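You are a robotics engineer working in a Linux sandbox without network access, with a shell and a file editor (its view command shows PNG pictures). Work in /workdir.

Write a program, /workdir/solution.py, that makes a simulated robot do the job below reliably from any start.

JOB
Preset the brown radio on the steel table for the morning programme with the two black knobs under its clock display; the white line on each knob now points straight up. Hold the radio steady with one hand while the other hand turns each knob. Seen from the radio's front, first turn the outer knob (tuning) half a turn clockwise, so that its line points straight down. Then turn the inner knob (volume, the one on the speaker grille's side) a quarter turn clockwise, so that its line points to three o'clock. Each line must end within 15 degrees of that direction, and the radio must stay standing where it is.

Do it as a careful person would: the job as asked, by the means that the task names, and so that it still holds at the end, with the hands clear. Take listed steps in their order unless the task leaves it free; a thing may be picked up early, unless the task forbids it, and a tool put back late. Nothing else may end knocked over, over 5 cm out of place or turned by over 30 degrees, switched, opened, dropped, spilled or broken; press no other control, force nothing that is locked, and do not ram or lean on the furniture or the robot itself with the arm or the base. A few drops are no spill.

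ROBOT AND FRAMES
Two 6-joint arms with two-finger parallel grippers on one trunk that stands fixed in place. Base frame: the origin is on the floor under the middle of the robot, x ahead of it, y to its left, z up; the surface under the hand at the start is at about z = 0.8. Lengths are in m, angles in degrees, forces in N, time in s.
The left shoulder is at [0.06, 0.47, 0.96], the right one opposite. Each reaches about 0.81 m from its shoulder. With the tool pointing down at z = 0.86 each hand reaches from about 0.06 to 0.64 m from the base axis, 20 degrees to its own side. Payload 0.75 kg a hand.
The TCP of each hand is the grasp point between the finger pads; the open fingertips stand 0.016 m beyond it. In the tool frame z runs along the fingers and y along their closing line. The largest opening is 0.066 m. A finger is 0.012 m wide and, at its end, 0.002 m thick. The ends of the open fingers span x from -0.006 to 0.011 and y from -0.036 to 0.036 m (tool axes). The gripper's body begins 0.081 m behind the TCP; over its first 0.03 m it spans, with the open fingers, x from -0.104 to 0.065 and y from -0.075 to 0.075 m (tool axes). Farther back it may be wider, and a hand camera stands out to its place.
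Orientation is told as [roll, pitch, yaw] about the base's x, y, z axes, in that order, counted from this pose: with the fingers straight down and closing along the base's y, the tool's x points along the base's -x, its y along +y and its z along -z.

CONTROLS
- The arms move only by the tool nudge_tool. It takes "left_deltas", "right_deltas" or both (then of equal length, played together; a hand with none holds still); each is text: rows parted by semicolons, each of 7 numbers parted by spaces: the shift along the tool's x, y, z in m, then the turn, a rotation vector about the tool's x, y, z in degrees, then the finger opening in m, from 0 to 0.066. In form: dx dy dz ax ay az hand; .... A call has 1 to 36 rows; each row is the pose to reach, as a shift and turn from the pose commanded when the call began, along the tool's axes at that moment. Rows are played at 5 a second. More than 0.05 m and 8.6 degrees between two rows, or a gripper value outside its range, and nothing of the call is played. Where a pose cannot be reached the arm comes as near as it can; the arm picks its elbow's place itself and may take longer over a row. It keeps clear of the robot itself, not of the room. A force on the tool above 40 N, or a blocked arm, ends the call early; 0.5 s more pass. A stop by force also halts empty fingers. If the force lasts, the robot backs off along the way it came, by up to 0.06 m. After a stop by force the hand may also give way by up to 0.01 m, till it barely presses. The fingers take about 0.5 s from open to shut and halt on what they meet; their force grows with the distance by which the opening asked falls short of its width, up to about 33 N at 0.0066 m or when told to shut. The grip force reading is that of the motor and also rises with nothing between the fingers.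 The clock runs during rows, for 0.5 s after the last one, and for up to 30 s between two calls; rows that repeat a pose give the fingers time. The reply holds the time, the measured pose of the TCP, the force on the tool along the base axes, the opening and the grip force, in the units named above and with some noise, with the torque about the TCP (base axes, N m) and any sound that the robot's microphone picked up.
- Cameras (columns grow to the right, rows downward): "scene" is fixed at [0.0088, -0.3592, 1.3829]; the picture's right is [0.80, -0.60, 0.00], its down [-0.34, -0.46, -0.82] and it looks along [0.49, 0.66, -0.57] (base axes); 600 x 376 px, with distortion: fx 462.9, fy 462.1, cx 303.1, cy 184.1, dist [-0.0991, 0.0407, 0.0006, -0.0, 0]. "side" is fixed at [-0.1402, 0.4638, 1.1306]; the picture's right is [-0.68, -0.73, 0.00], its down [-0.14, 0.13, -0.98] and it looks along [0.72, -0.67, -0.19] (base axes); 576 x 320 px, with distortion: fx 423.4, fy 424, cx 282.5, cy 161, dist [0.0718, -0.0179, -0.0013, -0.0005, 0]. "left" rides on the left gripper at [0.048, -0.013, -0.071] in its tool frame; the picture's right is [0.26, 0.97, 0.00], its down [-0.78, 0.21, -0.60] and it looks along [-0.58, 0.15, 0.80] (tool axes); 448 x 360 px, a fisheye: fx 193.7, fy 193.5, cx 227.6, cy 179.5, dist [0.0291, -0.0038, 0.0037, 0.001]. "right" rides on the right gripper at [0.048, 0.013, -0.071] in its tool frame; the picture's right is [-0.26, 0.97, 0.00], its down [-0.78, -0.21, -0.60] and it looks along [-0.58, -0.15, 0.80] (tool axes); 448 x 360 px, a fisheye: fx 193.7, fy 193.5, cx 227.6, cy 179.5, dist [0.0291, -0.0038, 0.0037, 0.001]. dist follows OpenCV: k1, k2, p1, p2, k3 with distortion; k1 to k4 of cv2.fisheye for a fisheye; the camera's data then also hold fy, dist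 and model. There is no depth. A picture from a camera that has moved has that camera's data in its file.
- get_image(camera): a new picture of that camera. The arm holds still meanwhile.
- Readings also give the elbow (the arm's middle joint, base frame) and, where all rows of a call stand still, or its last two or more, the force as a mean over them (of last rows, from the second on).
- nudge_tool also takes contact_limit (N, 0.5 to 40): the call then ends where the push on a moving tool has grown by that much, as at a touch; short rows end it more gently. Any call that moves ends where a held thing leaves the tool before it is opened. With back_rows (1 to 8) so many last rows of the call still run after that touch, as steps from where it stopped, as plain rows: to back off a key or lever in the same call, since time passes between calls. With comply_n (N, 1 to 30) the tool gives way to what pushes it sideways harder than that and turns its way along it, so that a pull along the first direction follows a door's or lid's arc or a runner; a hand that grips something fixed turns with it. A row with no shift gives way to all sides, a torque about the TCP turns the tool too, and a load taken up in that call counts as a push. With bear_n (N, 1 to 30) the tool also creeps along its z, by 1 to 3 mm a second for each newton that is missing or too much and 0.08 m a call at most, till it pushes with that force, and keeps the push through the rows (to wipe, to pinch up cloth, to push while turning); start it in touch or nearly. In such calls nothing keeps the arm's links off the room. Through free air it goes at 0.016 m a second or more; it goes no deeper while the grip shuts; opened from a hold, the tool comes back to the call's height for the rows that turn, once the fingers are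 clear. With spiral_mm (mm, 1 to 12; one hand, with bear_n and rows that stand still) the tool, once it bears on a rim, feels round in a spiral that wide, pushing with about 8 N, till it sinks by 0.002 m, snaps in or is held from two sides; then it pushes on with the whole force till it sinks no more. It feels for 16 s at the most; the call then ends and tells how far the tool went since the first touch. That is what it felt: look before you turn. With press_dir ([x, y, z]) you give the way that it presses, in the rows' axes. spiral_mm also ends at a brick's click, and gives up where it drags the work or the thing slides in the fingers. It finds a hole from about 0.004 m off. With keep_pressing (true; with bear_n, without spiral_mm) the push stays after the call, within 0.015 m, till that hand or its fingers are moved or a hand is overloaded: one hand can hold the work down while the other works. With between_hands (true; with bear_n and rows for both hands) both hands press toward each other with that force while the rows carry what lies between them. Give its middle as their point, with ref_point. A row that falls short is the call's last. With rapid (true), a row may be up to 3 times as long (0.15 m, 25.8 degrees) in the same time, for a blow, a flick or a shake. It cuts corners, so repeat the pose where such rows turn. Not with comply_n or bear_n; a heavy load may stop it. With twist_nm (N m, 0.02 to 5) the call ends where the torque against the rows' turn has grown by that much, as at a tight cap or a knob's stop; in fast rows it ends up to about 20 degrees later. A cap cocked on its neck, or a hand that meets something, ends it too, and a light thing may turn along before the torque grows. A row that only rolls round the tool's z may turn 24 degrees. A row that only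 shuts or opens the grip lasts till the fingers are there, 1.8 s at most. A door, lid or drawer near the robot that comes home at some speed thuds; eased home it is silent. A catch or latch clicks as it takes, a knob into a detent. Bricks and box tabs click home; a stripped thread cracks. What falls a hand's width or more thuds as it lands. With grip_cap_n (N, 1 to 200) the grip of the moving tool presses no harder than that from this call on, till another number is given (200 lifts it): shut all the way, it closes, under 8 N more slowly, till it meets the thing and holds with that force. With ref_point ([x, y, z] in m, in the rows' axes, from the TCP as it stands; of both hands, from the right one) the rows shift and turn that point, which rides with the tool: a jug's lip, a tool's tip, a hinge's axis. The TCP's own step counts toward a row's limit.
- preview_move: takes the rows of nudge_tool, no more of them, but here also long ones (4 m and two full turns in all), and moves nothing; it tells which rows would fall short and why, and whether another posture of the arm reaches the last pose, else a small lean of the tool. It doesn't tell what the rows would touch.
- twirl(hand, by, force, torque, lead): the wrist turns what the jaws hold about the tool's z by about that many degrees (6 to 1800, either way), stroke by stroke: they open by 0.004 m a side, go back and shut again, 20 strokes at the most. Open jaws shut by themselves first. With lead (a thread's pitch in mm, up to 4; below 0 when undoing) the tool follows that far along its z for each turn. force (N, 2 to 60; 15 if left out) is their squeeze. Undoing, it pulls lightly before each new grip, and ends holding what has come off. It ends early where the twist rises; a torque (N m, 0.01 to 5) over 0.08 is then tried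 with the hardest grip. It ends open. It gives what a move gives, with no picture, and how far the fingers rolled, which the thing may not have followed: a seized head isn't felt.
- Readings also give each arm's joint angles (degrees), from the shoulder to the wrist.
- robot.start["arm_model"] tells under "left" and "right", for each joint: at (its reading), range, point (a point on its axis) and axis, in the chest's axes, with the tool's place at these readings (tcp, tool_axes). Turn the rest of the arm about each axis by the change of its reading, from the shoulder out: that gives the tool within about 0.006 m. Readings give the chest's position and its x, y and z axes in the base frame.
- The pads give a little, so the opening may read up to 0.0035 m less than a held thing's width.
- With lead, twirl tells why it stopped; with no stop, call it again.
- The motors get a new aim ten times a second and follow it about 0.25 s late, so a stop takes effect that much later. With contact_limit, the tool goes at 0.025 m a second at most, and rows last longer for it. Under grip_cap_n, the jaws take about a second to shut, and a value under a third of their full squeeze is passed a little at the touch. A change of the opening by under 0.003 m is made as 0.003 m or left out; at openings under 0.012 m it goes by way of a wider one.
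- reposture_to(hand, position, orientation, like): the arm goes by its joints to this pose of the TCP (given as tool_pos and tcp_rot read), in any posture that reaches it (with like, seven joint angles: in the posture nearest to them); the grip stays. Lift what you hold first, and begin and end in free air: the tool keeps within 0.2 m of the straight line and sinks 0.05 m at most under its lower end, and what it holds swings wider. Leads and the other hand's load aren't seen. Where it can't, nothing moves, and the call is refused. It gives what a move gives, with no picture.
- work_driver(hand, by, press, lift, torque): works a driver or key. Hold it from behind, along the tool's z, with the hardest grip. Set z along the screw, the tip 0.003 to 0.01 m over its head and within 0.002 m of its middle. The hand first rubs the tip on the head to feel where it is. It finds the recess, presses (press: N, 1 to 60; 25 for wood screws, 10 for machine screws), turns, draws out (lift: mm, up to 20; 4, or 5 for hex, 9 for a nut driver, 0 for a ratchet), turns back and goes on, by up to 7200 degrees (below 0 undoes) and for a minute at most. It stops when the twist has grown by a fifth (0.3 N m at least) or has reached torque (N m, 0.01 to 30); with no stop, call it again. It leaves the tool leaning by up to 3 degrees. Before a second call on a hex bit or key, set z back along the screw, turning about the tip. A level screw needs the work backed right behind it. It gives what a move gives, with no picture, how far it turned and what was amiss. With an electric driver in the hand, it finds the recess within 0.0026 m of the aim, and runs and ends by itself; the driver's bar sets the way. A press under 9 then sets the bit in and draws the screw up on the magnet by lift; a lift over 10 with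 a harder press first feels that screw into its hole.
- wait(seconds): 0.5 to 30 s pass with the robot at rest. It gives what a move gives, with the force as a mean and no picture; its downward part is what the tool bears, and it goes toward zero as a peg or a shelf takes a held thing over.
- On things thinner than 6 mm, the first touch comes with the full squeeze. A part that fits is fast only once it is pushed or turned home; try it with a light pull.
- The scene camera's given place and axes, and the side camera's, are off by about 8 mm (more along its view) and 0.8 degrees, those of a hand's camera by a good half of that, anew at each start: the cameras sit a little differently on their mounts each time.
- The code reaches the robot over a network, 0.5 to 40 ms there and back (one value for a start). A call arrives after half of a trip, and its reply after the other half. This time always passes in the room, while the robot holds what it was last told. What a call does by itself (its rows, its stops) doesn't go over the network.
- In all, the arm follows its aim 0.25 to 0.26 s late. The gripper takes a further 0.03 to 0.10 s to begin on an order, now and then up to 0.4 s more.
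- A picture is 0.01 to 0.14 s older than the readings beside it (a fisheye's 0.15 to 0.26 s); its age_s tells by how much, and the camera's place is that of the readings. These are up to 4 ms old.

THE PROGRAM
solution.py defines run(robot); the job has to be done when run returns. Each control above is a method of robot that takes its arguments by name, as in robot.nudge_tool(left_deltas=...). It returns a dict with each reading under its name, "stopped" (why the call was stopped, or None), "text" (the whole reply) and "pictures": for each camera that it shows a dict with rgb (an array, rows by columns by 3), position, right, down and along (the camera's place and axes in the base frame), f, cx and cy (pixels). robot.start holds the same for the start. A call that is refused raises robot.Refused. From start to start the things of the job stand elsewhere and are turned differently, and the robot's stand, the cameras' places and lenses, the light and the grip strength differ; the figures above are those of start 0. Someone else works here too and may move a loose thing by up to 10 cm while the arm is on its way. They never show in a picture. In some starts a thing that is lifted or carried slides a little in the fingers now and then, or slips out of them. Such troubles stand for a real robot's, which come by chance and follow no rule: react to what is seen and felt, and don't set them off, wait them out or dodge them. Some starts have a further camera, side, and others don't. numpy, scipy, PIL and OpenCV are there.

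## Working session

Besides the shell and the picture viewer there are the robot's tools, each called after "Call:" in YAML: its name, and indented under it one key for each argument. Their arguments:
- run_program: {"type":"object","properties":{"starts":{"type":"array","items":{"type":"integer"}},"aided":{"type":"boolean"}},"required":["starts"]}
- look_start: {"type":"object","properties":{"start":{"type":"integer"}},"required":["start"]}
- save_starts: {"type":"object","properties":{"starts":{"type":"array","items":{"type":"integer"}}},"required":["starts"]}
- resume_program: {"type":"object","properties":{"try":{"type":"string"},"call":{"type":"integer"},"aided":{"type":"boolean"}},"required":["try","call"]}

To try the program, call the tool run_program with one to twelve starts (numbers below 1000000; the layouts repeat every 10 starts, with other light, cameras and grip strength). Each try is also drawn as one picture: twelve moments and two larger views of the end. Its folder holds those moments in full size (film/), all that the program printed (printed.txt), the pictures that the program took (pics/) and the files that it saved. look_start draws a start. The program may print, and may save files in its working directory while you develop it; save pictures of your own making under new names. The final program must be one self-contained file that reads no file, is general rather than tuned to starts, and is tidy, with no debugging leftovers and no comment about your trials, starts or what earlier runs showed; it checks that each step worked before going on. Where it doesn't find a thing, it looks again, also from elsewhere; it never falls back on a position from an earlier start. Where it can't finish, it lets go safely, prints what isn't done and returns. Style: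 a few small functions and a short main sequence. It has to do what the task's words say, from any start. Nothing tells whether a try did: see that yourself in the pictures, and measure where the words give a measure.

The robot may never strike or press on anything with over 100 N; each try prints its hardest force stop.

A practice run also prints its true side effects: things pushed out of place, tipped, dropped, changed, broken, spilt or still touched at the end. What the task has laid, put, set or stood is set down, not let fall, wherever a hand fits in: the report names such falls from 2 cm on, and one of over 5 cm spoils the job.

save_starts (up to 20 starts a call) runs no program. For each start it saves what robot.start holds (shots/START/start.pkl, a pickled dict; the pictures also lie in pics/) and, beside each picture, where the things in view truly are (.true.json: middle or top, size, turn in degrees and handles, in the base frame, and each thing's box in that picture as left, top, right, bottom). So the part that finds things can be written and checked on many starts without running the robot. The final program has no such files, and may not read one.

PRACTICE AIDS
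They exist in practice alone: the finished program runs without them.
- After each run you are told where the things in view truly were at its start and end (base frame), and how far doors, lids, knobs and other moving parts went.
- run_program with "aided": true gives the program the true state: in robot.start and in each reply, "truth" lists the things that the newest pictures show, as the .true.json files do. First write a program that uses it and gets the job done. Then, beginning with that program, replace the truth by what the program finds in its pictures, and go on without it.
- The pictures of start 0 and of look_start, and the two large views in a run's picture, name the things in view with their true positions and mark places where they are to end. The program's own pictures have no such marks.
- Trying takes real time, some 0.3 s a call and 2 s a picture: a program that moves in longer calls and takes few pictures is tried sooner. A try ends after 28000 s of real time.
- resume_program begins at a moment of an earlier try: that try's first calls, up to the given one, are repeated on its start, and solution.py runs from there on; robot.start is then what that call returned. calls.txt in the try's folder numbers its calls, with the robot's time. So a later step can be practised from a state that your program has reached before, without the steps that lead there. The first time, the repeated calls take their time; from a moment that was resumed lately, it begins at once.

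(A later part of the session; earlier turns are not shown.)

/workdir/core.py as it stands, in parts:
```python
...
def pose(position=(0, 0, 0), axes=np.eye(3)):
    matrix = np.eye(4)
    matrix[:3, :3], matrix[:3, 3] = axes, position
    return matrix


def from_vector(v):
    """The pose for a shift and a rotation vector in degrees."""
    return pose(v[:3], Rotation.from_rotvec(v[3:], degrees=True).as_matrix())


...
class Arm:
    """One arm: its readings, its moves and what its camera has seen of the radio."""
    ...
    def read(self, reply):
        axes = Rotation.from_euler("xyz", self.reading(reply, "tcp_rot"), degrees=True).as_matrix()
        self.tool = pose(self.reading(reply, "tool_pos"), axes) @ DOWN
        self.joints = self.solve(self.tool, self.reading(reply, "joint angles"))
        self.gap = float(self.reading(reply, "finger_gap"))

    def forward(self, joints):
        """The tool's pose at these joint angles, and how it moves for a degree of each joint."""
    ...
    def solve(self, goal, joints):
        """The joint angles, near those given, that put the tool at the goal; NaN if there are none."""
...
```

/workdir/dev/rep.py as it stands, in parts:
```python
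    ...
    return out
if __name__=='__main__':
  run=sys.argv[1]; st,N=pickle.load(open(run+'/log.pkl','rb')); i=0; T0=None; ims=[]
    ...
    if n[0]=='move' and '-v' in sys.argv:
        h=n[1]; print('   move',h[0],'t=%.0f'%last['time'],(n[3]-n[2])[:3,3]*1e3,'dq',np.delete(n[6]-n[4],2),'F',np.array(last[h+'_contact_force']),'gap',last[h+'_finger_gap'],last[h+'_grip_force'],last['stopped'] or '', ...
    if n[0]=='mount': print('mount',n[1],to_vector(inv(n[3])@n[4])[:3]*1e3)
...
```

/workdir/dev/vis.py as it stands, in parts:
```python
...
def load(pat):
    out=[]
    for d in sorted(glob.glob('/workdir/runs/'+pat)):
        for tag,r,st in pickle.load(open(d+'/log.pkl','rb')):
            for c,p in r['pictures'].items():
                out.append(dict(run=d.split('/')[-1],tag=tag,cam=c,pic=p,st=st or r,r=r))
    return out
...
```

```bash
cd /workdir; python3 dev/rep.py runs/006_start20 | cut -c1-150;  python3 dev/rep.py runs/006_start27 -v -p 9 20 4 0.55 | tail -52 | cut -c1-150
```

```text
mount left [-0.0  0.0  0.0]
mount right [ 0.1  0.2 -0.0]
 0 r 172 0.72 ok est-true [10.3  0.4 10.8] [ 0.0 -3.1 -0.4] tcp [-194.4 -103.6  191.6] | true [455.0  66.0] -2 0.0 0.0
 1 r 121 0.55 ok est-true [12.8  3.2 12.6] [ 0.5 -3.2  0.3] tcp [-205.8 -173.5  177.9] | true [455.0  66.0] -2 0.0 0.0
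 2 l 104 0.53 ok est-true [ 0.0 -5.3  7.0] [ 1.3 -1.6 -1.0] tcp [-139.1   96.3  236.6] | true [455.0  66.0] -2 0.0 0.0
 3 l 104 0.53 ok est-true [-1.6 -7.3  5.9] [ 1.4 -1.4 -1.2] tcp [-130.1   84.7  207.4] | true [455.0  66.0] -2 0.0 0.0
 4 l  59 0.48 ok est-true [-0.7 -4.8  7.1] [ 1.9 -1.4 -0.9] tcp [-81.7  69.0 221.2] | true [455.0  66.0] -2 0.0 0.0
 5 l  26 0.51 ok est-true [ 3.4 -6.6  1.4] [ 1.1 -0.8 -1.3] tcp [-55.6  62.0 233.0] | true [455.0  66.0] -2 0.0 0.0
 6 l  35 0.69 ok est-true [  7.2  -5.7 -14.2] [ 0.6  0.3 -1.6] tcp [-55.7  60.4 242.4] | true [455.0  66.0] -2 0.0 0.0
 7 l  36 0.71 ok est-true [ 4.7 -5.6 -9.5] [ 0.9 -0.1 -1.3] tcp [-48.5  61.7 224.5] | true [455.0  66.0] -2 0.0 0.0
 8 l  34 0.49 ok est-true [  4.7  -5.2 -17.5] [ 0.6  0.2 -1.3] tcp [-32.6  56.4 228.8] | true [455.0  66.0] -2 0.0 0.0
 9 l  35 0.70 ok est-true [  3.3  -5.8 -13.9] [ 0.7  0.0 -1.3] tcp [-30.1  56.8 219.3] | true [455.0  66.0] -2 0.0 0.0
10 l  15 0.31 NO est-true [  5.0  -5.4 -12.6] [ 0.5  0.0 -1.1] tcp [-16.0  54.2 209.3] | true [455.0  66.0] -2 0.0 0.0
11 l  13 0.23 NO est-true [  8.2  -5.6 -15.6] [ 0.5  1.3 -1.0] tcp [ -3.6  41.8 197.1] | true [455.0  66.0] -2 0.0 0.0
12 l  16 0.47 NO est-true [ -4.5  -4.3 -13.6] [-0.0 -0.2 -0.5] tcp [  5.7  39.8 188.4] | true [454.0  66.0] -2 -0.0 -0.0
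13 r 135 0.60 ok est-true [11.8  3.2 11.7] [ 0.2 -3.1 -0.1] tcp [-203.7 -175.0  177.7] | true [454.0  66.0] -2 -0.0 -0.0
14 r 135 0.66 ok est-true [6.8 4.6 9.2] [ 0.1 -3.0  0.2] tcp [-147.9  -99.6  103.8] | true [454.0  66.0] -2 -0.0 -0.0
   range -35 30
15 r  75 0.56 ok est-true [4.7 4.9 6.8] [-0.0 -3.0  0.2] tcp [-100.7 -100.3   67.5] | true [454.0  66.0] -2 -0.0 -0.0
   angle 1.0195
16 r  68 0.50 ok est-true [2.9 7.4 6.5] [ 0.4 -2.7  0.7] tcp [ -83.4 -104.8   61.2] | true [454.0  66.0] -2 0.0 0.0
17 r  83 0.66 ok est-true [2.9 3.8 7.8] [-0.1 -2.8  0.1] tcp [-84.0 -90.3  61.5] | true [454.0  66.0] -2 0.0 0.0
18 r  84 0.68 ok est-true [3.2 3.3 8.3] [-0.3 -3.3 -0.2] tcp [-86.6 -96.2  61.1] | true [454.0  66.0] -2 0.0 0.0
19 r  61 0.54 ok est-true [3.3 3.8 6.5] [-0.5 -3.3 -0.1] tcp [-63.5 -93.7  65.1] | true [454.0  66.0] -2 0.0 0.0
20 r  61 0.53 ok est-true [3.5 4.1 6.6] [-0.4 -3.6 -0.2] tcp [-64.0 -93.9  64.7] | true [454.0  66.0] -2 0.0 0.3
21 r  63 0.55 ok est-true [3.5 3.8 7.1] [-0.5 -3.4  0.0] tcp [-64.1 -93.7  63.7] | true [454.0  66.0] -2 0.0 0.7
22 r  61 0.53 ok est-true [3.6 3.6 5.8] [-0.4 -3.4  0.1] tcp [-63.5 -94.1  61.8] | true [454.0  66.0] -2 0.0 0.7
23 r  60 0.52 ok est-true [3.4 3.9 6.7] [-0.5 -3.5 -0.0] tcp [-63.1 -94.4  60.7] | true [454.0  66.0] -2 0.0 0.7
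24 r  66 0.58 ok est-true [3.2 4.0 6.6] [-0.4 -3.4 -0.0] tcp [-62.8 -96.0  62.8] | true [454.0  66.0] -2 0.0 -0.0
   closed 0.0271 [-0.1  4.1 -1.8]
25 r  73 0.52 ok est-true [2.6 7.5 6.4] [ 0.3 -2.5  0.5] tcp [ -82.3 -105.4   63.4] | true [453.0  65.0] -2 60.4 0.0
   angle 61.8121
26 r  77 0.55 ok est-true [3.3 7.9 6.2] [ 0.4 -2.4  0.7] tcp [ -85.1 -104.5   63.1] | true [453.0  65.0] -2 60.4 0.0
27 r  93 0.74 ok est-true [3.4 4.8 7.8] [-0.4 -2.7  0.2] tcp [-85.9 -90.8  61.1] | true [453.0  65.0] -2 60.4 0.0
28 r  88 0.73 ok est-true [3.4 4.5 7.7] [-0.3 -3.0 -0.2] tcp [-84.5 -93.5  63.9] | true [453.0  65.0] -2 60.4 -0.0
29 r  70 0.61 ok est-true [3.6 4.9 6.5] [-0.3 -3.2 -0.2] tcp [-62.9 -95.8  65.4] | true [453.0  65.0] -2 60.4 -0.0
30 r  62 0.54 ok est-true [3.4 4.6 6.8] [-0.4 -3.3 -0.3] tcp [-63.2 -94.9  65.1] | true [453.0  65.0] -2 60.4 0.0
31 r  63 0.55 ok est-true [3.2 5.0 6.5] [-0.4 -3.2 -0.3] tcp [-63.4 -94.7  62.9] | true [453.0  65.0] -2 60.4 0.7
   closed 0.0271 [ 0.0  3.4 -1.4]
32 r  71 0.53 ok est-true [2.6 8.0 6.3] [ 0.3 -2.8  0.3] tcp [ -83.7 -105.5   60.3] | true [453.0  65.0] -2 120.3 0.2
   angle 119.5508
33 r  81 0.58 ok est-true [3.0 8.0 6.4] [ 0.4 -2.6  0.7] tcp [ -85.2 -102.6   62.0] | true [453.0  65.0] -2 120.3 0.2
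34 r  88 0.71 ok est-true [3.3 4.4 8.0] [-0.3 -2.9 -0.1] tcp [-85.3 -91.1  62.4] | true [453.0  65.0] -2 120.3 0.2
35 r  89 0.72 ok est-true [3.1 4.3 7.7] [-0.2 -3.0 -0.2] tcp [-84.5 -95.3  61.7] | true [453.0  65.0] -2 120.3 0.2
36 r  68 0.59 ok est-true [3.8 4.9 6.6] [-0.3 -3.2 -0.4] tcp [-63.7 -96.0  65.9] | true [453.0  65.0] -2 120.3 0.1
37 r  66 0.57 ok est-true [3.4 4.9 6.7] [-0.4 -3.2 -0.3] tcp [-63.2 -95.3  65.2] | true [453.0  65.0] -2 120.3 0.2
38 r  60 0.53 ok est-true [3.4 4.9 6.7] [-0.3 -3.2 -0.3] tcp [-63.1 -95.1  65.0] | true [453.0  65.0] -2 120.3 1.0
39 r  65 0.58 ok est-true [3.4 4.8 6.5] [-0.4 -3.2 -0.2] tcp [-63.4 -94.2  63.3] | true [453.0  65.0] -2 120.3 1.6
   closed 0.0269 [ 0.0  3.7 -1.3]
40 r  73 0.55 ok est-true [3.0 7.8 6.5] [ 0.4 -2.4  0.5] tcp [ -83.5 -105.5   58.5] | true [453.0  65.0] -2 179.8 0.0
41 r  80 0.56 ok est-true [3.4 8.1 6.2] [ 0.4 -2.2  0.8] tcp [ -84.9 -103.6   64.1] | true [453.0  65.0] -2 179.8 0.0
   angle 179.301
   range -30 35
42 r 104 0.61 ok est-true [4.1 3.5 7.1] [-0.3 -2.9  0.2] tcp [-106.2  -46.6   64.1] | true [453.0  65.0] -2 179.8 0.0
43 r 103 0.60 ok est-true [4.3 3.4 7.0] [-0.1 -2.9  0.2] tcp [-102.0  -52.5   64.2] | true [453.0  65.0] -2 179.8 0.0
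   angle -0.4955
44 r  89 0.59 ok est-true [4.2 5.4 5.4] [ 0.2 -2.6  0.6] tcp [-85.0 -57.2  61.6] | true [453.0  65.0] -2 179.9 0.0
45 r  75 0.52 ok est-true [3.1 2.8 7.5] [-0.1 -3.2 -0.4] tcp [-84.2 -46.2  64.0] | true [453.0  65.0] -2 179.9 0.0
46 r  54 0.35 NO est-true [3.1 2.9 6.3] [-0.3 -3.2 -0.2] tcp [-62.2 -48.8  66.2] | true [453.0  65.0] -2 179.9 0.0
47 r  57 0.37 ok est-true [3.6 2.7 6.6] [-0.4 -3.2 -0.1] tcp [-62.6 -48.6  66.0] | true [453.0  65.0] -2 179.9 0.0
48 r  56 0.37 ok est-true [2.9 2.8 6.4] [-0.4 -3.2 -0.1] tcp [-62.0 -48.6  63.9] | true [453.0  65.0] -2 179.9 0.0
   closed 0.0269 [ 0.5  2.6 -1.9]
49 r  90 0.59 ok est-true [4.4 5.5 5.7] [-0.0 -3.1  0.4] tcp [-86.3 -58.1  62.3] | true [453.0  65.0] -2 180.0 44.7
   angle 44.4362
50 r  92 0.61 ok est-true [4.3 6.0 6.1] [ 0.1 -2.9  0.3] tcp [-85.6 -57.2  63.7] | true [453.0  65.0] -2 180.0 44.7
51 r  67 0.46 ok est-true [2.5 2.5 7.1] [-0.4 -3.1 -0.2] tcp [-82.8 -43.9  64.6] | true [453.0  65.0] -2 180.0 44.7
52 r  78 0.56 ok est-true [2.7 2.7 7.1] [-0.2 -3.2 -0.2] tcp [-84.8 -49.3  61.7] | true [453.0  65.0] -2 180.0 44.7
53 r  60 0.39 ok est-true [2.6 3.1 6.2] [-0.2 -3.1 -0.2] tcp [-62.9 -49.6  66.1] | true [453.0  65.0] -2 180.0 44.7
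54 r  56 0.38 ok est-true [2.3 3.0 6.1] [-0.2 -3.2 -0.3] tcp [-62.7 -49.3  60.8] | true [453.0  65.0] -2 180.0 44.7
55 r  56 0.39 ok est-true [2.5 2.9 6.3] [-0.3 -3.2 -0.3] tcp [-64.5 -48.6  59.7] | true [453.0  65.0] -2 180.0 44.7
56 r  54 0.36 ok est-true [2.6 3.1 6.2] [-0.2 -3.2 -0.3] tcp [-62.9 -48.8  62.0] | true [453.0  65.0] -2 180.0 44.7
   closed 0.0269 [ 1.2  3.3 -0.8]
57 r  88 0.57 ok est-true [3.9 5.3 5.9] [ 0.1 -2.8  0.5] tcp [-85.4 -56.0  64.3] | true [453.0  65.0] -2 180.0 90.0
   angle 90.2691
58 r 116 0.61 ok est-true [5.3 3.9 9.2] [-0.0 -3.1  0.2] tcp [-133.8  -75.3   82.7] | true [453.0  65.0] -2 180.0 90.0
   angle 179.8071
   angle 90.2653
mount left [-0.2  0.0 -0.1]
   move r t=9 [-1.2 -2.4  2.9] dq [ 0.0 -0.9  0.4 -0.3 -0.2  0.2] F [ 6.0 12.4  0.8] gap 0.066 0.0  
mount right [0.1 0.1 0.1]
   move r t=13 [ 1.5  1.9 -8.4] dq [-0.1  1.5 -0.7 -0.0  0.3 -0.1] F [ -1.4 -15.6  -1.2] gap 0.066 0.1  
 0 r 198 0.77 ok est-true [-2.4  5.5 -3.8] [ 1.1 -0.7 -0.5] tcp [-283.2 -123.2  198.6] | true [540.0 110.0] 4 0.0 0.0
   move r t=18 [ 0.4 -2.2  3.0] dq [-0.0 -0.5  0.1 -0.0  0.4  0.0] F [ 1.6 15.9 -2.2] gap 0.066 0.0  
 1 r 190 0.74 ok est-true [-0.8  4.5 -3.0] [ 1.2 -0.4 -0.0] tcp [-301.9 -193.3  189.7] | true [540.0 110.0] 4 0.0 0.0
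   move l t=22 [ 1.3  0.5 -1.8] dq [-0.5  0.4 -0.3  1.0  0.3 -1.1] F [-10.9   7.6  -6.5] gap 0.066 0.0  
 2 l 116 0.59 ok est-true [ 1.2  1.2 -7.9] [ 2.6  0.9 -1.2] tcp [-145.4   91.3  239.2] | true [540.0 110.0] 4 0.0 0.0
   move l t=24 [ 0.3 -1.3  0.1] dq [ 0.1  0.3 -0.5 -0.1  0.5  0.5] F [-10.1   7.1  -2.6] gap 0.066 0.0  
 3 l 114 0.58 ok est-true [ 1.3 -0.1 -5.9] [ 2.5  0.7 -1.1] tcp [-131.3   81.6  206.0] | true [540.0 110.0] 4 0.0 0.0
   move l t=25 [-0.4 -0.8  3.0] dq [ 0.1 -0.3 -0.0 -0.0 -0.1  0.1] F [-12.9   8.1  -6.3] gap 0.066 0.1  
 4 l  64 0.50 ok est-true [ 1.9  1.0 -4.2] [ 2.8  1.2 -1.1] tcp [-82.9  70.1 222.8] | true [540.0 110.0] 4 0.0 0.0
   move l t=26 [ 0.8  0.9 -1.7] dq [-0.2  0.1  0.1  0.3 -0.2 -0.5] F [-14.6   7.9  -6.4] gap 0.042 0.0  
 5 l  25 0.48 ok est-true [  4.7  -1.8 -10.8] [ 1.5  1.9 -1.7] tcp [-54.5  63.9 231.9] | true [540.0 110.0] 4 0.0 0.0
   move l t=27 [ 0.6 -1.4  3.1] dq [ 0.1 -0.0 -0.5 -0.1  0.1  0.3] F [-6.3  3.3  1.4] gap 0.042 0.0  
 6 l  30 0.59 ok est-true [  4.5  -4.0 -11.8] [ 0.6  2.0 -1.8] tcp [-51.1  61.7 231.6] | true [540.0 110.0] 4 0.0 0.0
   move l t=28 [-1.0  0.7 -1.8] dq [-0.0 -0.0  0.3  0.1 -0.0  0.0] F [-15.8   7.8  -5.3] gap 0.042 0.1  
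 7 l  26 0.54 ok est-true [  5.1  -5.9 -16.8] [-0.3  2.4 -1.9] tcp [-33.6  58.5 225.5] | true [540.0 110.0] 4 0.0 0.0
   move l t=30 [ 1.8 -0.4  0.4] dq [-0.1  0.2 -0.3  0.2 -0.1 -0.3] F [-16.7   8.4  -3.2] gap 0.042 0.0  
 8 l  34 0.60 ok est-true [ 3.5 -7.4 -6.1] [ 1.5  3.2 -1.8] tcp [ -9.5  56.1 201.1] | true [540.0 110.0] 4 0.0 0.0
   move l t=31 [1.8 0.6 6.0] dq [-0.1 -0.3 -0.5 -0.3  0.3  0.0] F [-15.3  11.1   1.9] gap 0.0419 0.0  
   move l t=32 [2.0 0.4 5.7] dq [-0.2 -0.3 -0.4  0.1  0.1  0.1] F [10.0 -2.2 17.3] gap 0.0415 0.0  
   move l t=33 [1.8 0.5 5.6] dq [-0.2 -0.4 -0.1  0.4 -0.3 -0.3] F [11.1 -4.2 19.0] gap 0.0412 0.1  
 9 l  20 0.29 NO est-true [ -2.2  -5.4 -28.0] [-0.5  2.4 -1.9] tcp [  6.9  41.7 204.5] | true [540.0 110.0] 4 0.0 0.0
   move l t=34 [-2.1 -1.0 -5.7] dq [ 0.3  0.2  0.6 -0.5 -0.5  0.2] F [ 6.4 -0.9 13.5] gap 0.0073 32.7  
10 l  16 0.42 NO est-true [ -1.4  -4.6 -23.3] [-0.9  2.4 -1.1] tcp [  5.5  39.8 193.9] | true [539.0 110.0] 4 0.0 0.0
11 r 193 0.74 ok est-true [-0.2  5.4 -2.8] [ 1.4 -0.7 -0.1] tcp [-300.6 -194.4  191.2] | true [539.0 110.0] 4 -0.0 0.0
   move r t=38 [-2.0  2.7 -3.3] dq [ 0.2  0.5 -0.6  0.8 -0.1 -0.5] F [ -7.3 -15.5   2.7] gap 0.066 0.0  
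12 r 158 0.74 ok est-true [-1.0  3.9 -3.5] [ 1.3 -0.6  0.1] tcp [-153.8  -94.3  101.3] | true [539.0 110.0] 4 0.0 0.0
   range -25 35
   move r t=39 [-0.8  0.9 -1.7] dq [ 0.0  0.2 -0.3  0.8 -0.1 -0.6] F [ -9.1 -15.4   5.3] gap 0.042 0.1  
13 r  95 0.62 ok est-true [-1.0  3.0 -2.7] [ 1.2 -0.6 -0.2] tcp [-103.6  -97.2   61.5] | true [539.0 110.0] 4 0.0 0.0
   angle 0.1244
   move r t=42 [-1.2 -0.5 -3.9] dq [ 0.0  0.3  0.3 -0.9 -0.0  1.0] F [  8.4  14.7 -10.5] gap 0.042 0.1  
14 r 105 0.60 ok est-true [-2.9  1.5 -3.5] [ 0.8 -0.0  0.5] tcp [ -84.2 -102.1   59.2] | true [539.0 110.0] 4 0.0 0.0
   move r t=45 [ 2.2 -0.7  3.5] dq [-0.2 -0.4  0.1 -0.0 -0.2 -0.2] F [-10.6 -22.4   3.2] gap 0.042 0.1  
15 r  92 0.63 ok est-true [-0.8  2.6 -2.2] [ 0.8 -0.7  0.1] tcp [-84.7 -97.4  65.9] | true [539.0 110.0] 4 -0.0 -0.0
   move r t=46 [-0.4  0.7  0.5] dq [ 0.1  0.1 -0.2 -0.1  0.2  0.1] F [ -9.5 -23.6   3.0] gap 0.042 0.1  
16 r  89 0.61 ok est-true [-0.5  3.0 -2.0] [ 1.0 -1.1  0.1] tcp [-85.4 -95.1  63.9] | true [539.0 110.0] 4 0.0 0.0
   move r t=47 [-2.2  1.2  0.6] dq [ 0.2  0.1 -0.3  0.2  0.4 -0.5] F [-15.8 -29.5   4.2] gap 0.0414 0.0  
17 r  76 0.57 ok est-true [-0.5  3.1 -2.0] [ 0.9 -1.2 -0.1] tcp [-64.8 -94.1  64.0] | true [539.0 110.0] 4 0.0 0.1
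   move r t=48 [-2.2  1.3  0.4] dq [ 0.2  0.2 -0.6  0.3  0.6 -0.3] F [-17.7 -26.1   5.5] gap 0.0411 0.1  
18 r  78 0.59 ok est-true [-0.4  3.3 -2.2] [ 1.0 -1.3 -0.2] tcp [-65.1 -94.2  63.9] | true [539.0 110.0] 4 0.0 0.3
   move r t=49 [ 1.3 -2.7 -7.6] dq [-0.2  0.3  0.9 -0.3 -0.7  1.0] F [ 8.1 21.2 -3.1] gap 0.042 0.0  
19 r  72 0.55 ok est-true [ 0.1  1.7 -2.8] [ 1.0 -1.1 -0.2] tcp [-62.3 -96.6  56.3] | true [539.0 110.0] 4 -0.0 0.7
   move r t=50 [ 0.7 -1.4 -4.1] dq [-0.1  0.3  0.3 -0.2 -0.2  0.0] F [ 0.8 -0.3 -9.7] gap 0.042 0.1  
20 r  69 0.53 ok est-true [-0.7  3.0 -1.7] [ 1.0 -1.1  0.1] tcp [-61.4 -98.2  58.2] | true [539.0 110.0] 4 0.0 0.0
   move r t=51 [ 1.0 -2.3 -2.8] dq [-0.2  0.2 -0.2  0.5  0.2 -0.5] F [ -1.5  -4.0 -10.7] gap 0.0419 0.0  
21 r  71 0.55 ok est-true [-0.7  2.9 -1.8] [ 1.1 -1.1 -0.1] tcp [-62.1 -97.7  60.6] | true [539.0 110.0] 4 0.0 -0.0
   move r t=52 [1.7 1.4 6.6] dq [-0.0  0.0 -1.2  0.0  0.5 -0.1] F [ 0.5 -0.2 -6.4] gap 0.0419 0.0  
22 r  75 0.56 ok est-true [-0.2  4.4 -0.8] [ 1.2 -1.3  0.1] tcp [-61.3 -95.5  69.0] | true [539.0 110.0] 4 0.0 -0.0
```

View /workdir/v/a.png

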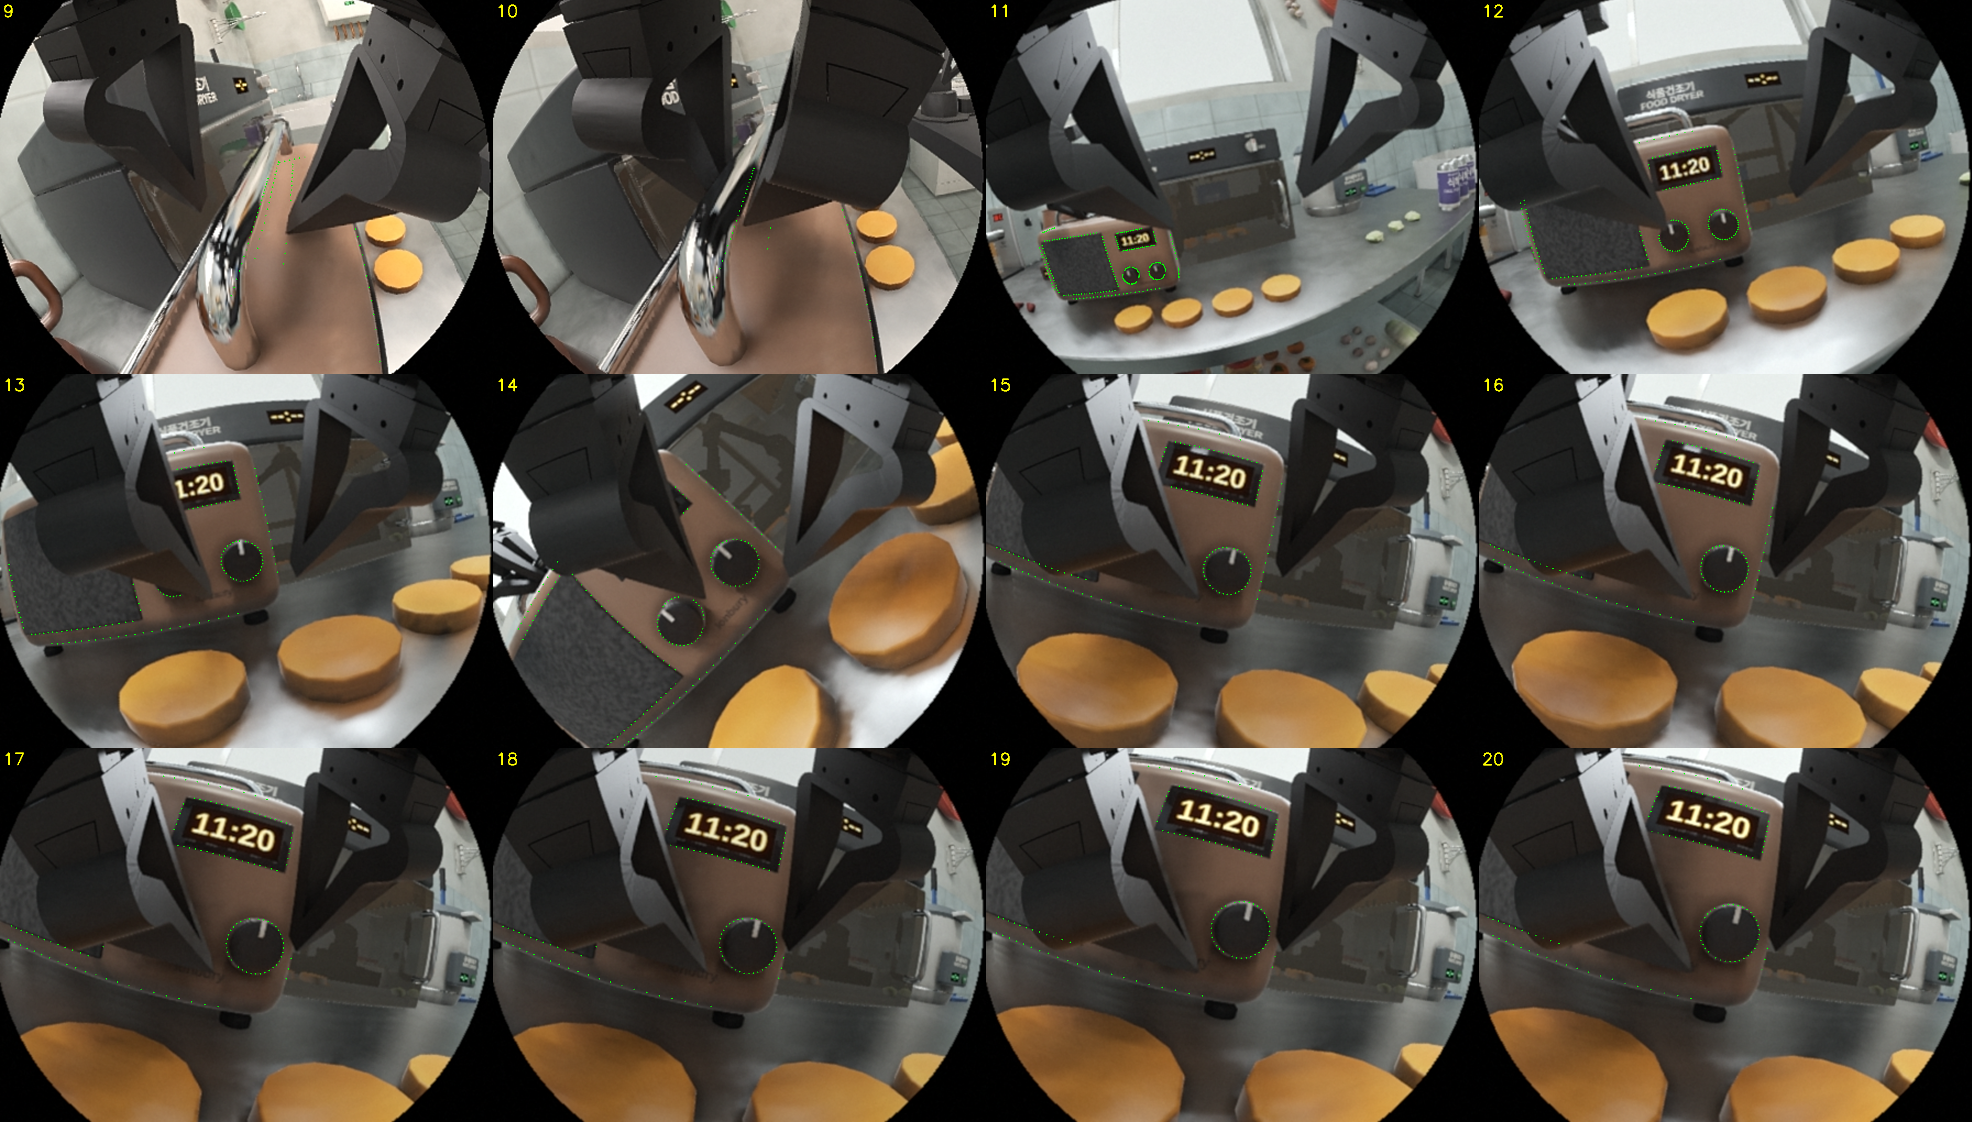

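```bash
cd /workdir; cat > dev/hyp.py <<'E'
import sys; sys.path.insert(0,'dev'); sys.path.insert(0,'.')
import pickle,numpy as np
from core import *
np.set_printoptions(precision=2,suppress=True,linewidth=200,floatmode='fixed')
for run in sys.argv[1:]:
  st,N=pickle.load(open(run+'/log.pkl','rb'))
  class R: start=st
  for h in('left','right'):
   for H in('cmd','meas'):
    a=Arm(R,h); C=a.tool.copy(); E=[]
    for n in N:
        if n[0]=='call' and n[1]=='nudge_tool':
            if h+'_deltas' in n[2]:
                v=np.array(n[2][h+'_deltas'].split(';')[-1].split(),float)[:6]
                A=(C if H=='cmd' else a.tool)[:3,:3]; D=from_vector(np.r_[A@v[:3],A@v[3:]])
                C=pose(C[:3,3]+D[:3,3],D[:3,:3]@C[:3,:3]); a.read(n[3]); E.append(np.delete(a.solve(C,a.joints)-a.joints,2))
            else: a.read(n[3])
    E=np.array(E); print(run[-2:],h,H,len(E),'first',E[:len(E)//3].mean(0),'last',E[-len(E)//3:].mean(0),'p5',np.percentile(E,5,0),'p95',np.percentile(E,95,0))
E
python3 dev/hyp.py runs/006_start20 runs/006_start27
```

```text
20 left cmd 16 first [-0.11  0.56 -0.31 -0.09 -0.00 -0.03] last [ 0.45  1.33  1.02 -0.20  0.14  0.35] p5 [-0.20 -0.85 -0.71 -0.68 -0.57 -0.36] p95 [0.66 2.31 1.61 0.20 0.65 0.91]
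20 left meas 16 first [-0.17  0.63 -0.52 -0.02  0.46  0.15] last [ 0.49  1.25  0.93 -0.38  0.71  0.86] p5 [-0.24 -1.16 -1.10 -0.83 -0.31  0.05] p95 [0.67 2.51 1.51 0.15 1.45 1.43]
20 right cmd 62 first [-0.16 -0.52  0.11  0.00 -0.25  0.07] last [ 0.02 -0.80  0.19  0.02 -0.22  0.17] p5 [-0.46 -1.97 -0.62 -0.46 -0.91 -0.34] p95 [0.26 0.78 0.83 0.41 0.33 0.65]
20 right meas 62 first [-0.45 -0.66  0.76 -0.08 -0.69  0.48] last [-0.34 -1.70  2.74 -1.02 -1.63  1.56] p5 [-0.79 -2.53 -0.29 -2.65 -2.30 -0.08] p95 [-0.12  0.87  3.75  0.70  0.13  2.31]
27 left cmd 12 first [-0.14  0.56 -0.28  0.04 -0.19 -0.13] last [ 0.43  1.00  1.05 -0.31 -0.24  0.35] p5 [-0.25  0.33 -0.67 -0.51 -0.56 -0.33] p95 [0.55 1.22 1.53 0.23 0.26 0.50]
27 left meas 12 first [-0.02  0.56 -0.29 -0.30 -0.36  0.08] last [ 0.57  1.01  1.04 -0.68 -0.54  0.54] p5 [-0.17  0.33 -0.68 -0.94 -0.82 -0.13] p95 [ 0.69  1.26  1.51 -0.06  0.01  0.66]
27 right cmd 14 first [-0.07 -0.10 -0.08  0.18 -0.22 -0.10] last [-0.08 -1.63  0.14 -0.54 -0.19  0.69] p5 [-0.44 -2.53 -0.60 -0.81 -0.80 -0.19] p95 [0.26 0.70 0.61 0.25 0.44 1.14]
27 right meas 14 first [-0.08 -0.13  0.23  0.02 -0.31  0.02] last [-0.35 -2.83  3.10 -1.20 -1.82  1.56] p5 [-0.69 -3.65 -0.08 -1.46 -2.31 -0.17] p95 [0.05 0.46 3.59 0.21 0.20 2.00]
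```

```bash
cd /workdir; cat > dev/hyp2.py <<'E'
import sys; sys.path.insert(0,'dev'); sys.path.insert(0,'.')
import pickle,numpy as np
from core import *
import matplotlib; matplotlib.use('Agg'); import matplotlib.pyplot as plt
runs=sys.argv[1:]; fig,ax=plt.subplots(6,len(runs),figsize=(16,12),squeeze=False)
for c,run in enumerate(runs):
  st,N=pickle.load(open(run+'/log.pkl','rb'))
  class R: start=st
  h='right'; a=Arm(R,h); C=a.tool.copy(); E=[]; MV=[]; G=[]; aim=a.joints
  for n in N:
        if n[0]=='call' and n[1]=='nudge_tool' and h+'_deltas' in n[2]:
                v=np.array(n[2][h+'_deltas'].split(';')[-1].split(),float)[:6]; C=C@from_vector(v); q0=a.joints
                a.read(n[3]); aim=a.solve(C,a.joints); E.append(np.delete(aim-a.joints,2)); MV.append(np.delete(a.joints-q0,2)); G.append(a.gap<.03)
  E=np.array(E);MV=np.array(MV);G=np.array(G); i=np.arange(len(E))
  for j in range(6):
    ax[j,c].plot(i,E[:,j],'k-',lw=.4); ax[j,c].scatter(i,E[:,j],c=np.where(MV[:,j]>.15,'r',np.where(MV[:,j]<-.15,'b','gray')),s=np.where(abs(MV[:,j])>3,50,15)); ax[j,c].scatter(i[G],E[G,j],marker='x',c='g'); ax[j,c].grid()
plt.tight_layout(); plt.savefig('v/a.png',dpi=90)
E
python3 dev/hyp2.py runs/006_start20 runs/006_start27
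```

```text
Traceback (most recent call last):
  File "/workdir/dev/hyp2.py", line 4, in <module>
    import matplotlib; matplotlib.use('Agg'); import matplotlib.pyplot as plt
    ^^^^^^^^^^^^^^^^^
ModuleNotFoundError: No module named 'matplotlib'
```

View /workdir/v/a.png

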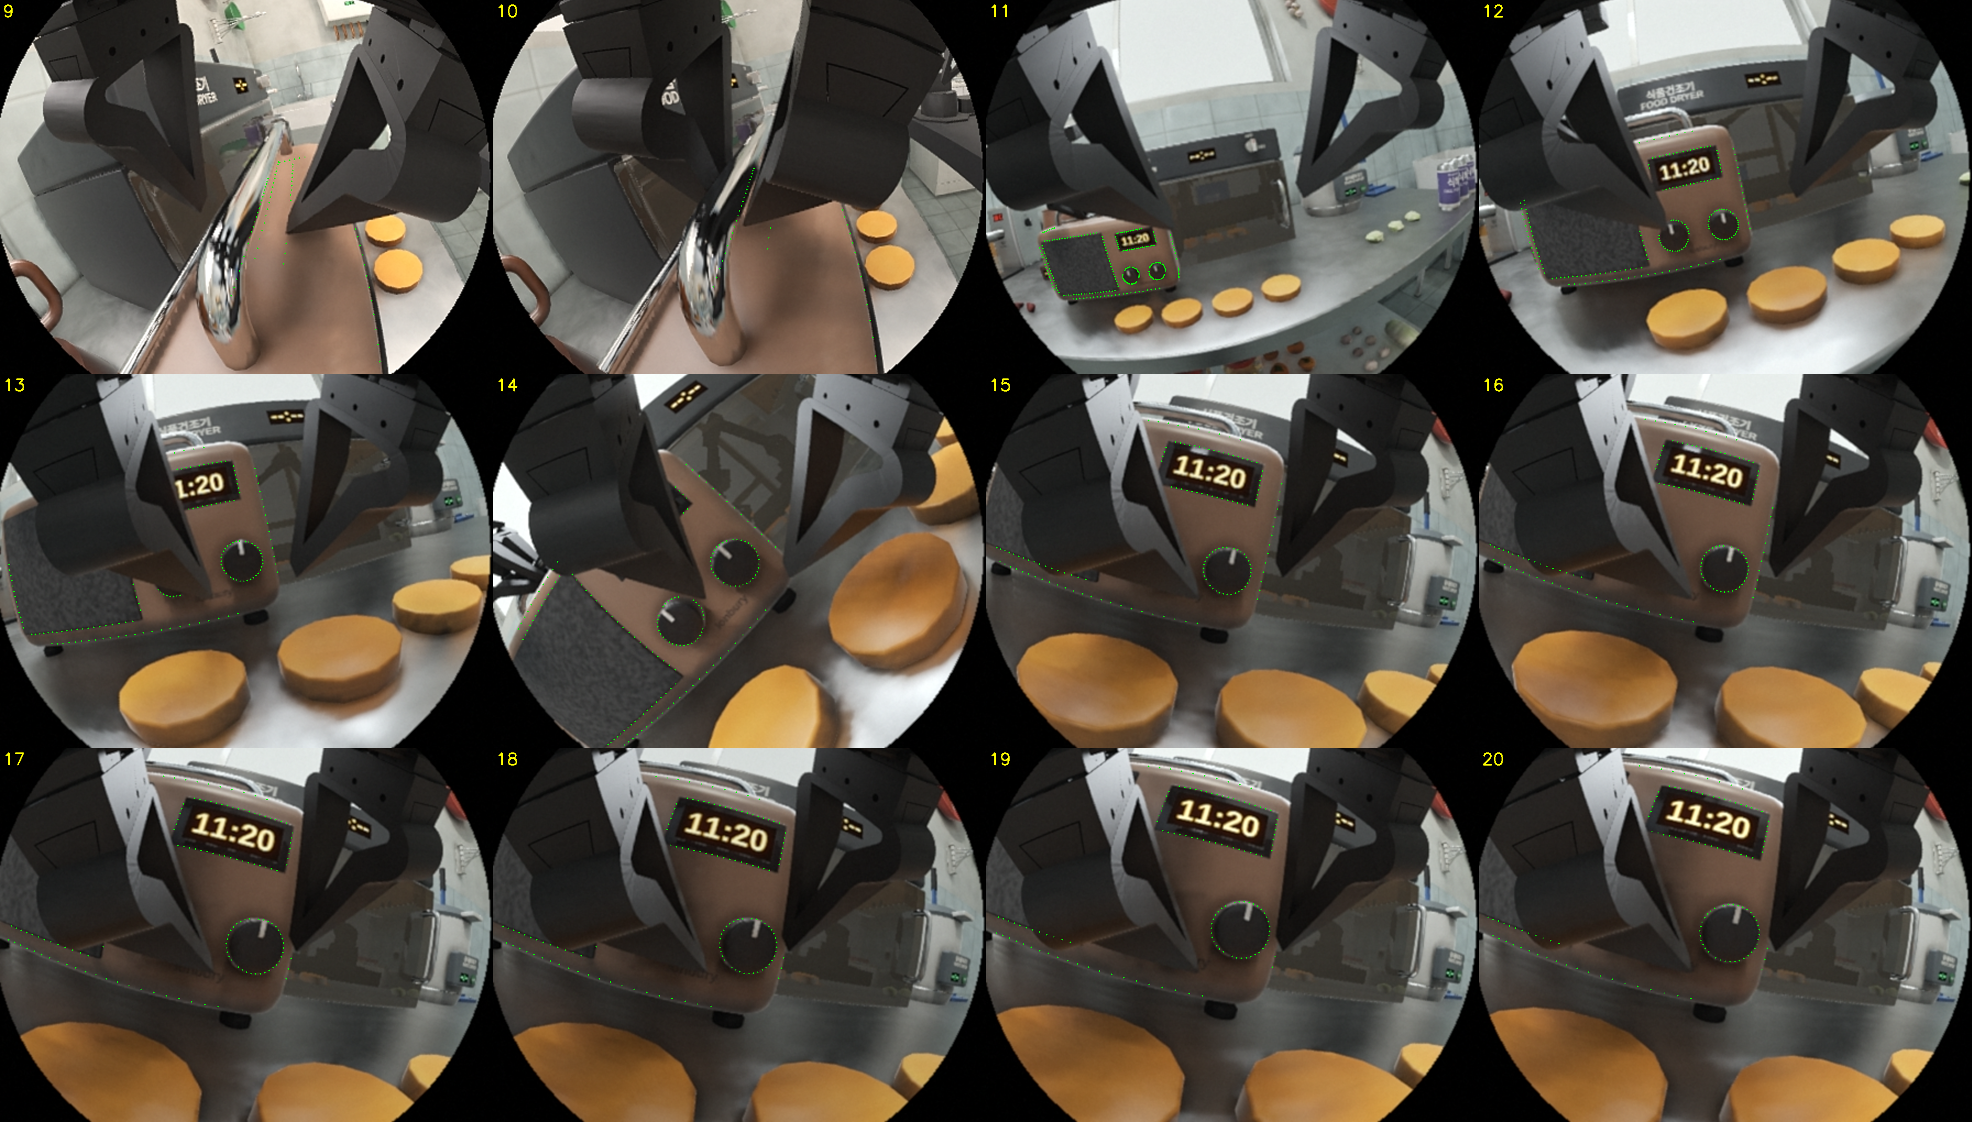

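```bash
cd /workdir; cat > dev/hyp2.py <<'E'
import sys; sys.path.insert(0,'dev'); sys.path.insert(0,'.')
import pickle,numpy as np,cv2
from core import *
def seq(run,h):
  st,N=pickle.load(open(run+'/log.pkl','rb'))
  class R: start=st
  a=Arm(R,h); C=a.tool.copy(); out=[]
  for n in N:
        if n[0]=='call' and n[1]=='nudge_tool' and h+'_deltas' in n[2]:
                rows=np.array([r.split() for r in n[2][h+'_deltas'].split(';')],float); q0=a.joints; A=[]; q=q0
                for v in rows: q=a.solve(C@from_vector(v[:6]),q); A.append(q)
                C=C@from_vector(rows[-1,:6]); a.read(n[3]); out.append(dict(q0=q0,q1=a.joints,aims=np.array(A),grip=a.gap<.03,F=n[3][h+'_contact_force']))
  return out
if __name__=='__main__':
 im=np.full((6*160,1500,3),255,np.uint8); x=30
 for run in sys.argv[2:]:
  for s in seq(run,sys.argv[1]):
    e=np.delete(s['aims'][-1]-s['q1'],2); mv=np.delete(s['q1']-s['q0'],2); x+=16
    for j in range(6):
        k=(80,28,60,70,70,70)[j]; y=int(j*160+80-e[j]*k)
        cv2.circle(im,(x,y),6 if abs(mv[j])>3 else 3,(0,0,255) if mv[j]>.15 else (255,0,0) if mv[j]<-.15 else (140,140,140),1 if s['grip'] else -1)
  x+=40
 for j in range(6):
    k=(80,28,60,70,70,70)[j]
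    for v in np.arange(-2.5,2.6,.5):
        if abs(v*k)<78: y=int(j*160+80-v*k); im[y,30:]=np.minimum(im[y,30:],120 if v==0 else 220); cv2.putText(im,'%.1f'%v,(0,y+4),0,.35,(0,0,0))
 cv2.imwrite('v/a.png',im)
E
python3 dev/hyp2.py right runs/006_start20 runs/006_start27
```

```text
(no output)
```

View /workdir/v/a.png

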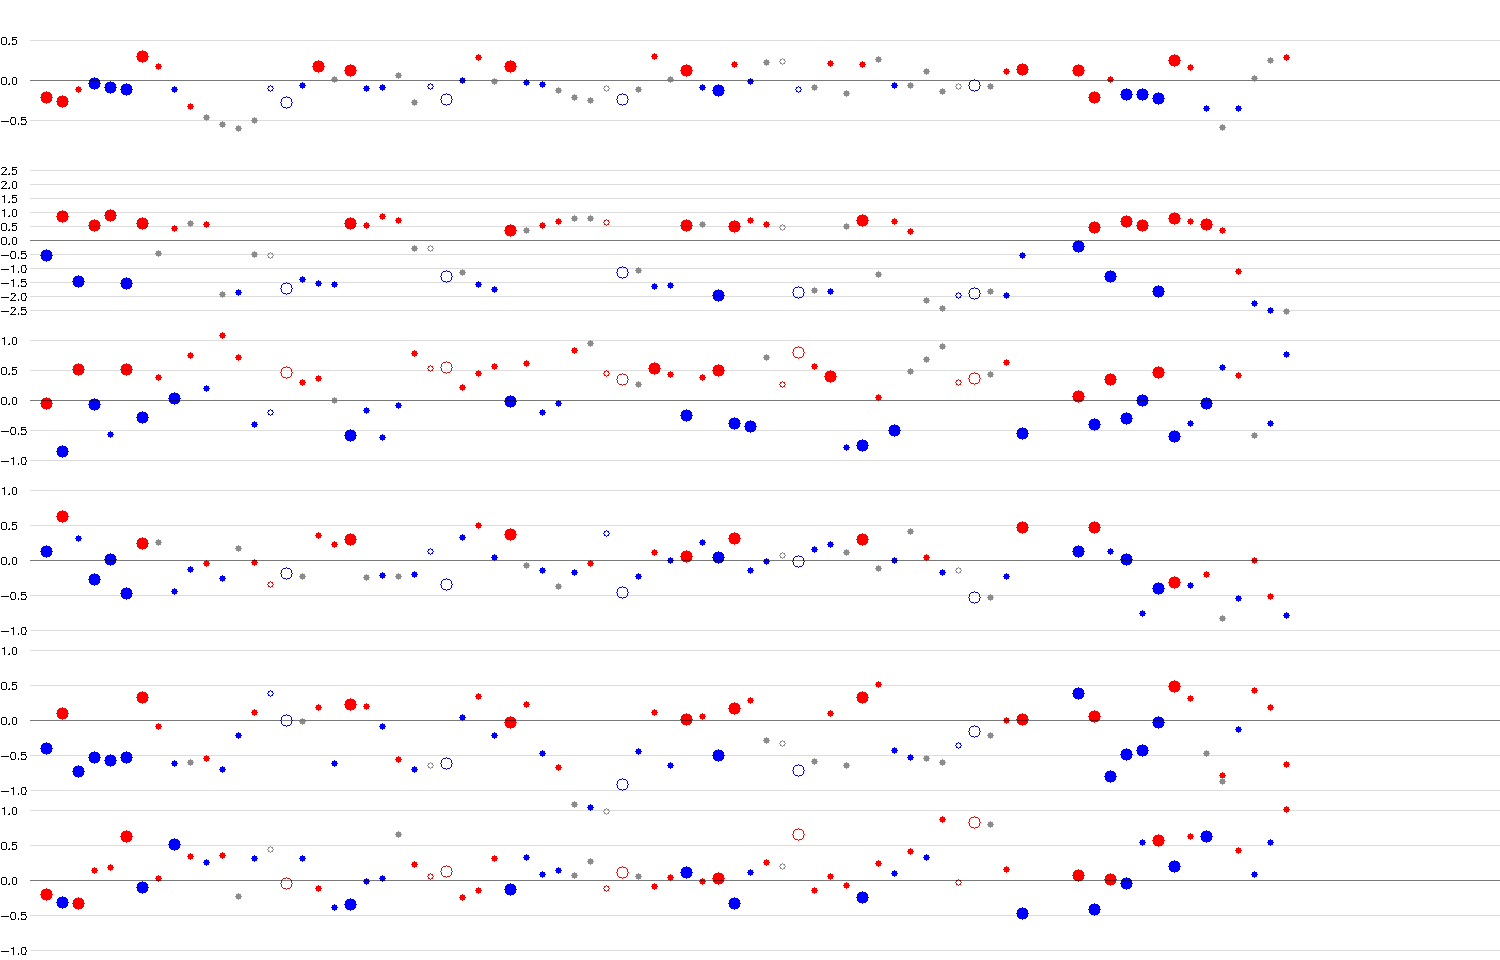

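```bash
cd /workdir; cat > dev/hyp3.py <<'E'
import sys; sys.path.insert(0,'dev'); sys.path.insert(0,'.')
from hyp2 import *
import glob
np.set_printoptions(precision=2,suppress=True,linewidth=200,floatmode='fixed')
class R: start=pickle.load(open('shots/0/start.pkl','rb'))
A={h:Arm(R,h) for h in('left','right')}; S=[]
for s,h in zip(pickle.load(open('/tmp/seq.pkl','rb')),['left','right']*2):
    S.append((h,[dict(q0=s[i-1,1],q1=s[i,1],aims=s[i:i+1,0],grip=False) for i in range(1,len(s))]))
for run in sys.argv[1:]:
    for h in A: S.append((h,seq(run,h)))
for h,s in S:
    for m in s: m['J']=A[h].forward(m['q1'])[1][:3]*1e3
def ev(d,c0,g,sel):
    E=[]
    for h,s in sel:
        c=c0.copy()
        for m in s:
            q=m['q0']; dirn=np.zeros(7)
            for a in m['aims']:
                q2=np.clip(q,a-c-d,a-c+d); dirn=np.where(abs(q2-q)>1e-9,np.sign(q2-q),dirn); q=q2
            e=m['q1']-q
            if not m['grip']: E.append(m['J']@e); c=c-g*e
    E=np.array(E); n=np.linalg.norm(E,axis=1); return np.r_[np.median(n),np.percentile(n,80)]
d=np.array([.13,1.1,0,.45,.17,.2,.25]); c0=np.array([0,-.5,0,0,0,-.15,0])
for g in(0,.15,.3,.5,.7,1): print(g,'dyn',ev(d,c0,g,S[:4]),'runs r',ev(d,c0,g,S[5::2]),'runs l',ev(d,c0,g,S[4::2]))
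for j in(0,1,3,4,5,6):
    print(j,*[ev(d+np.eye(7)[j]*x,c0,.3,S) for x in(-.13,-.06,0,.06,.12)])
E
python3 dev/hyp3.py runs/005_start20 runs/005_start27 runs/006_start20 runs/006_start27
```

```text
0 dyn [1.18 1.96] runs r [1.74 4.41] runs l [1.83 5.13]
0.15 dyn [0.97 1.62] runs r [1.86 3.75] runs l [1.70 5.62]
0.3 dyn [0.89 1.52] runs r [1.91 3.60] runs l [1.82 5.69]
0.5 dyn [0.85 1.41] runs r [2.13 3.37] runs l [2.04 5.75]
0.7 dyn [0.83 1.42] runs r [2.13 3.84] runs l [2.05 5.83]
1 dyn [0.81 1.49] runs r [2.17 3.63] runs l [2.04 5.69]
0 [1.58 2.85] [1.35 2.39] [1.28 2.18] [1.29 2.22] [1.43 2.50]
1 [1.43 2.78] [1.33 2.40] [1.28 2.18] [1.25 2.36] [1.30 2.41]
3 [1.38 2.63] [1.29 2.27] [1.28 2.18] [1.27 2.30] [1.37 2.60]
4 [1.27 2.26] [1.24 2.17] [1.28 2.18] [1.28 2.15] [1.28 2.23]
5 [1.30 2.23] [1.26 2.19] [1.28 2.18] [1.30 2.25] [1.31 2.30]
6 [1.28 2.18] [1.28 2.18] [1.28 2.18] [1.28 2.18] [1.28 2.18]
```

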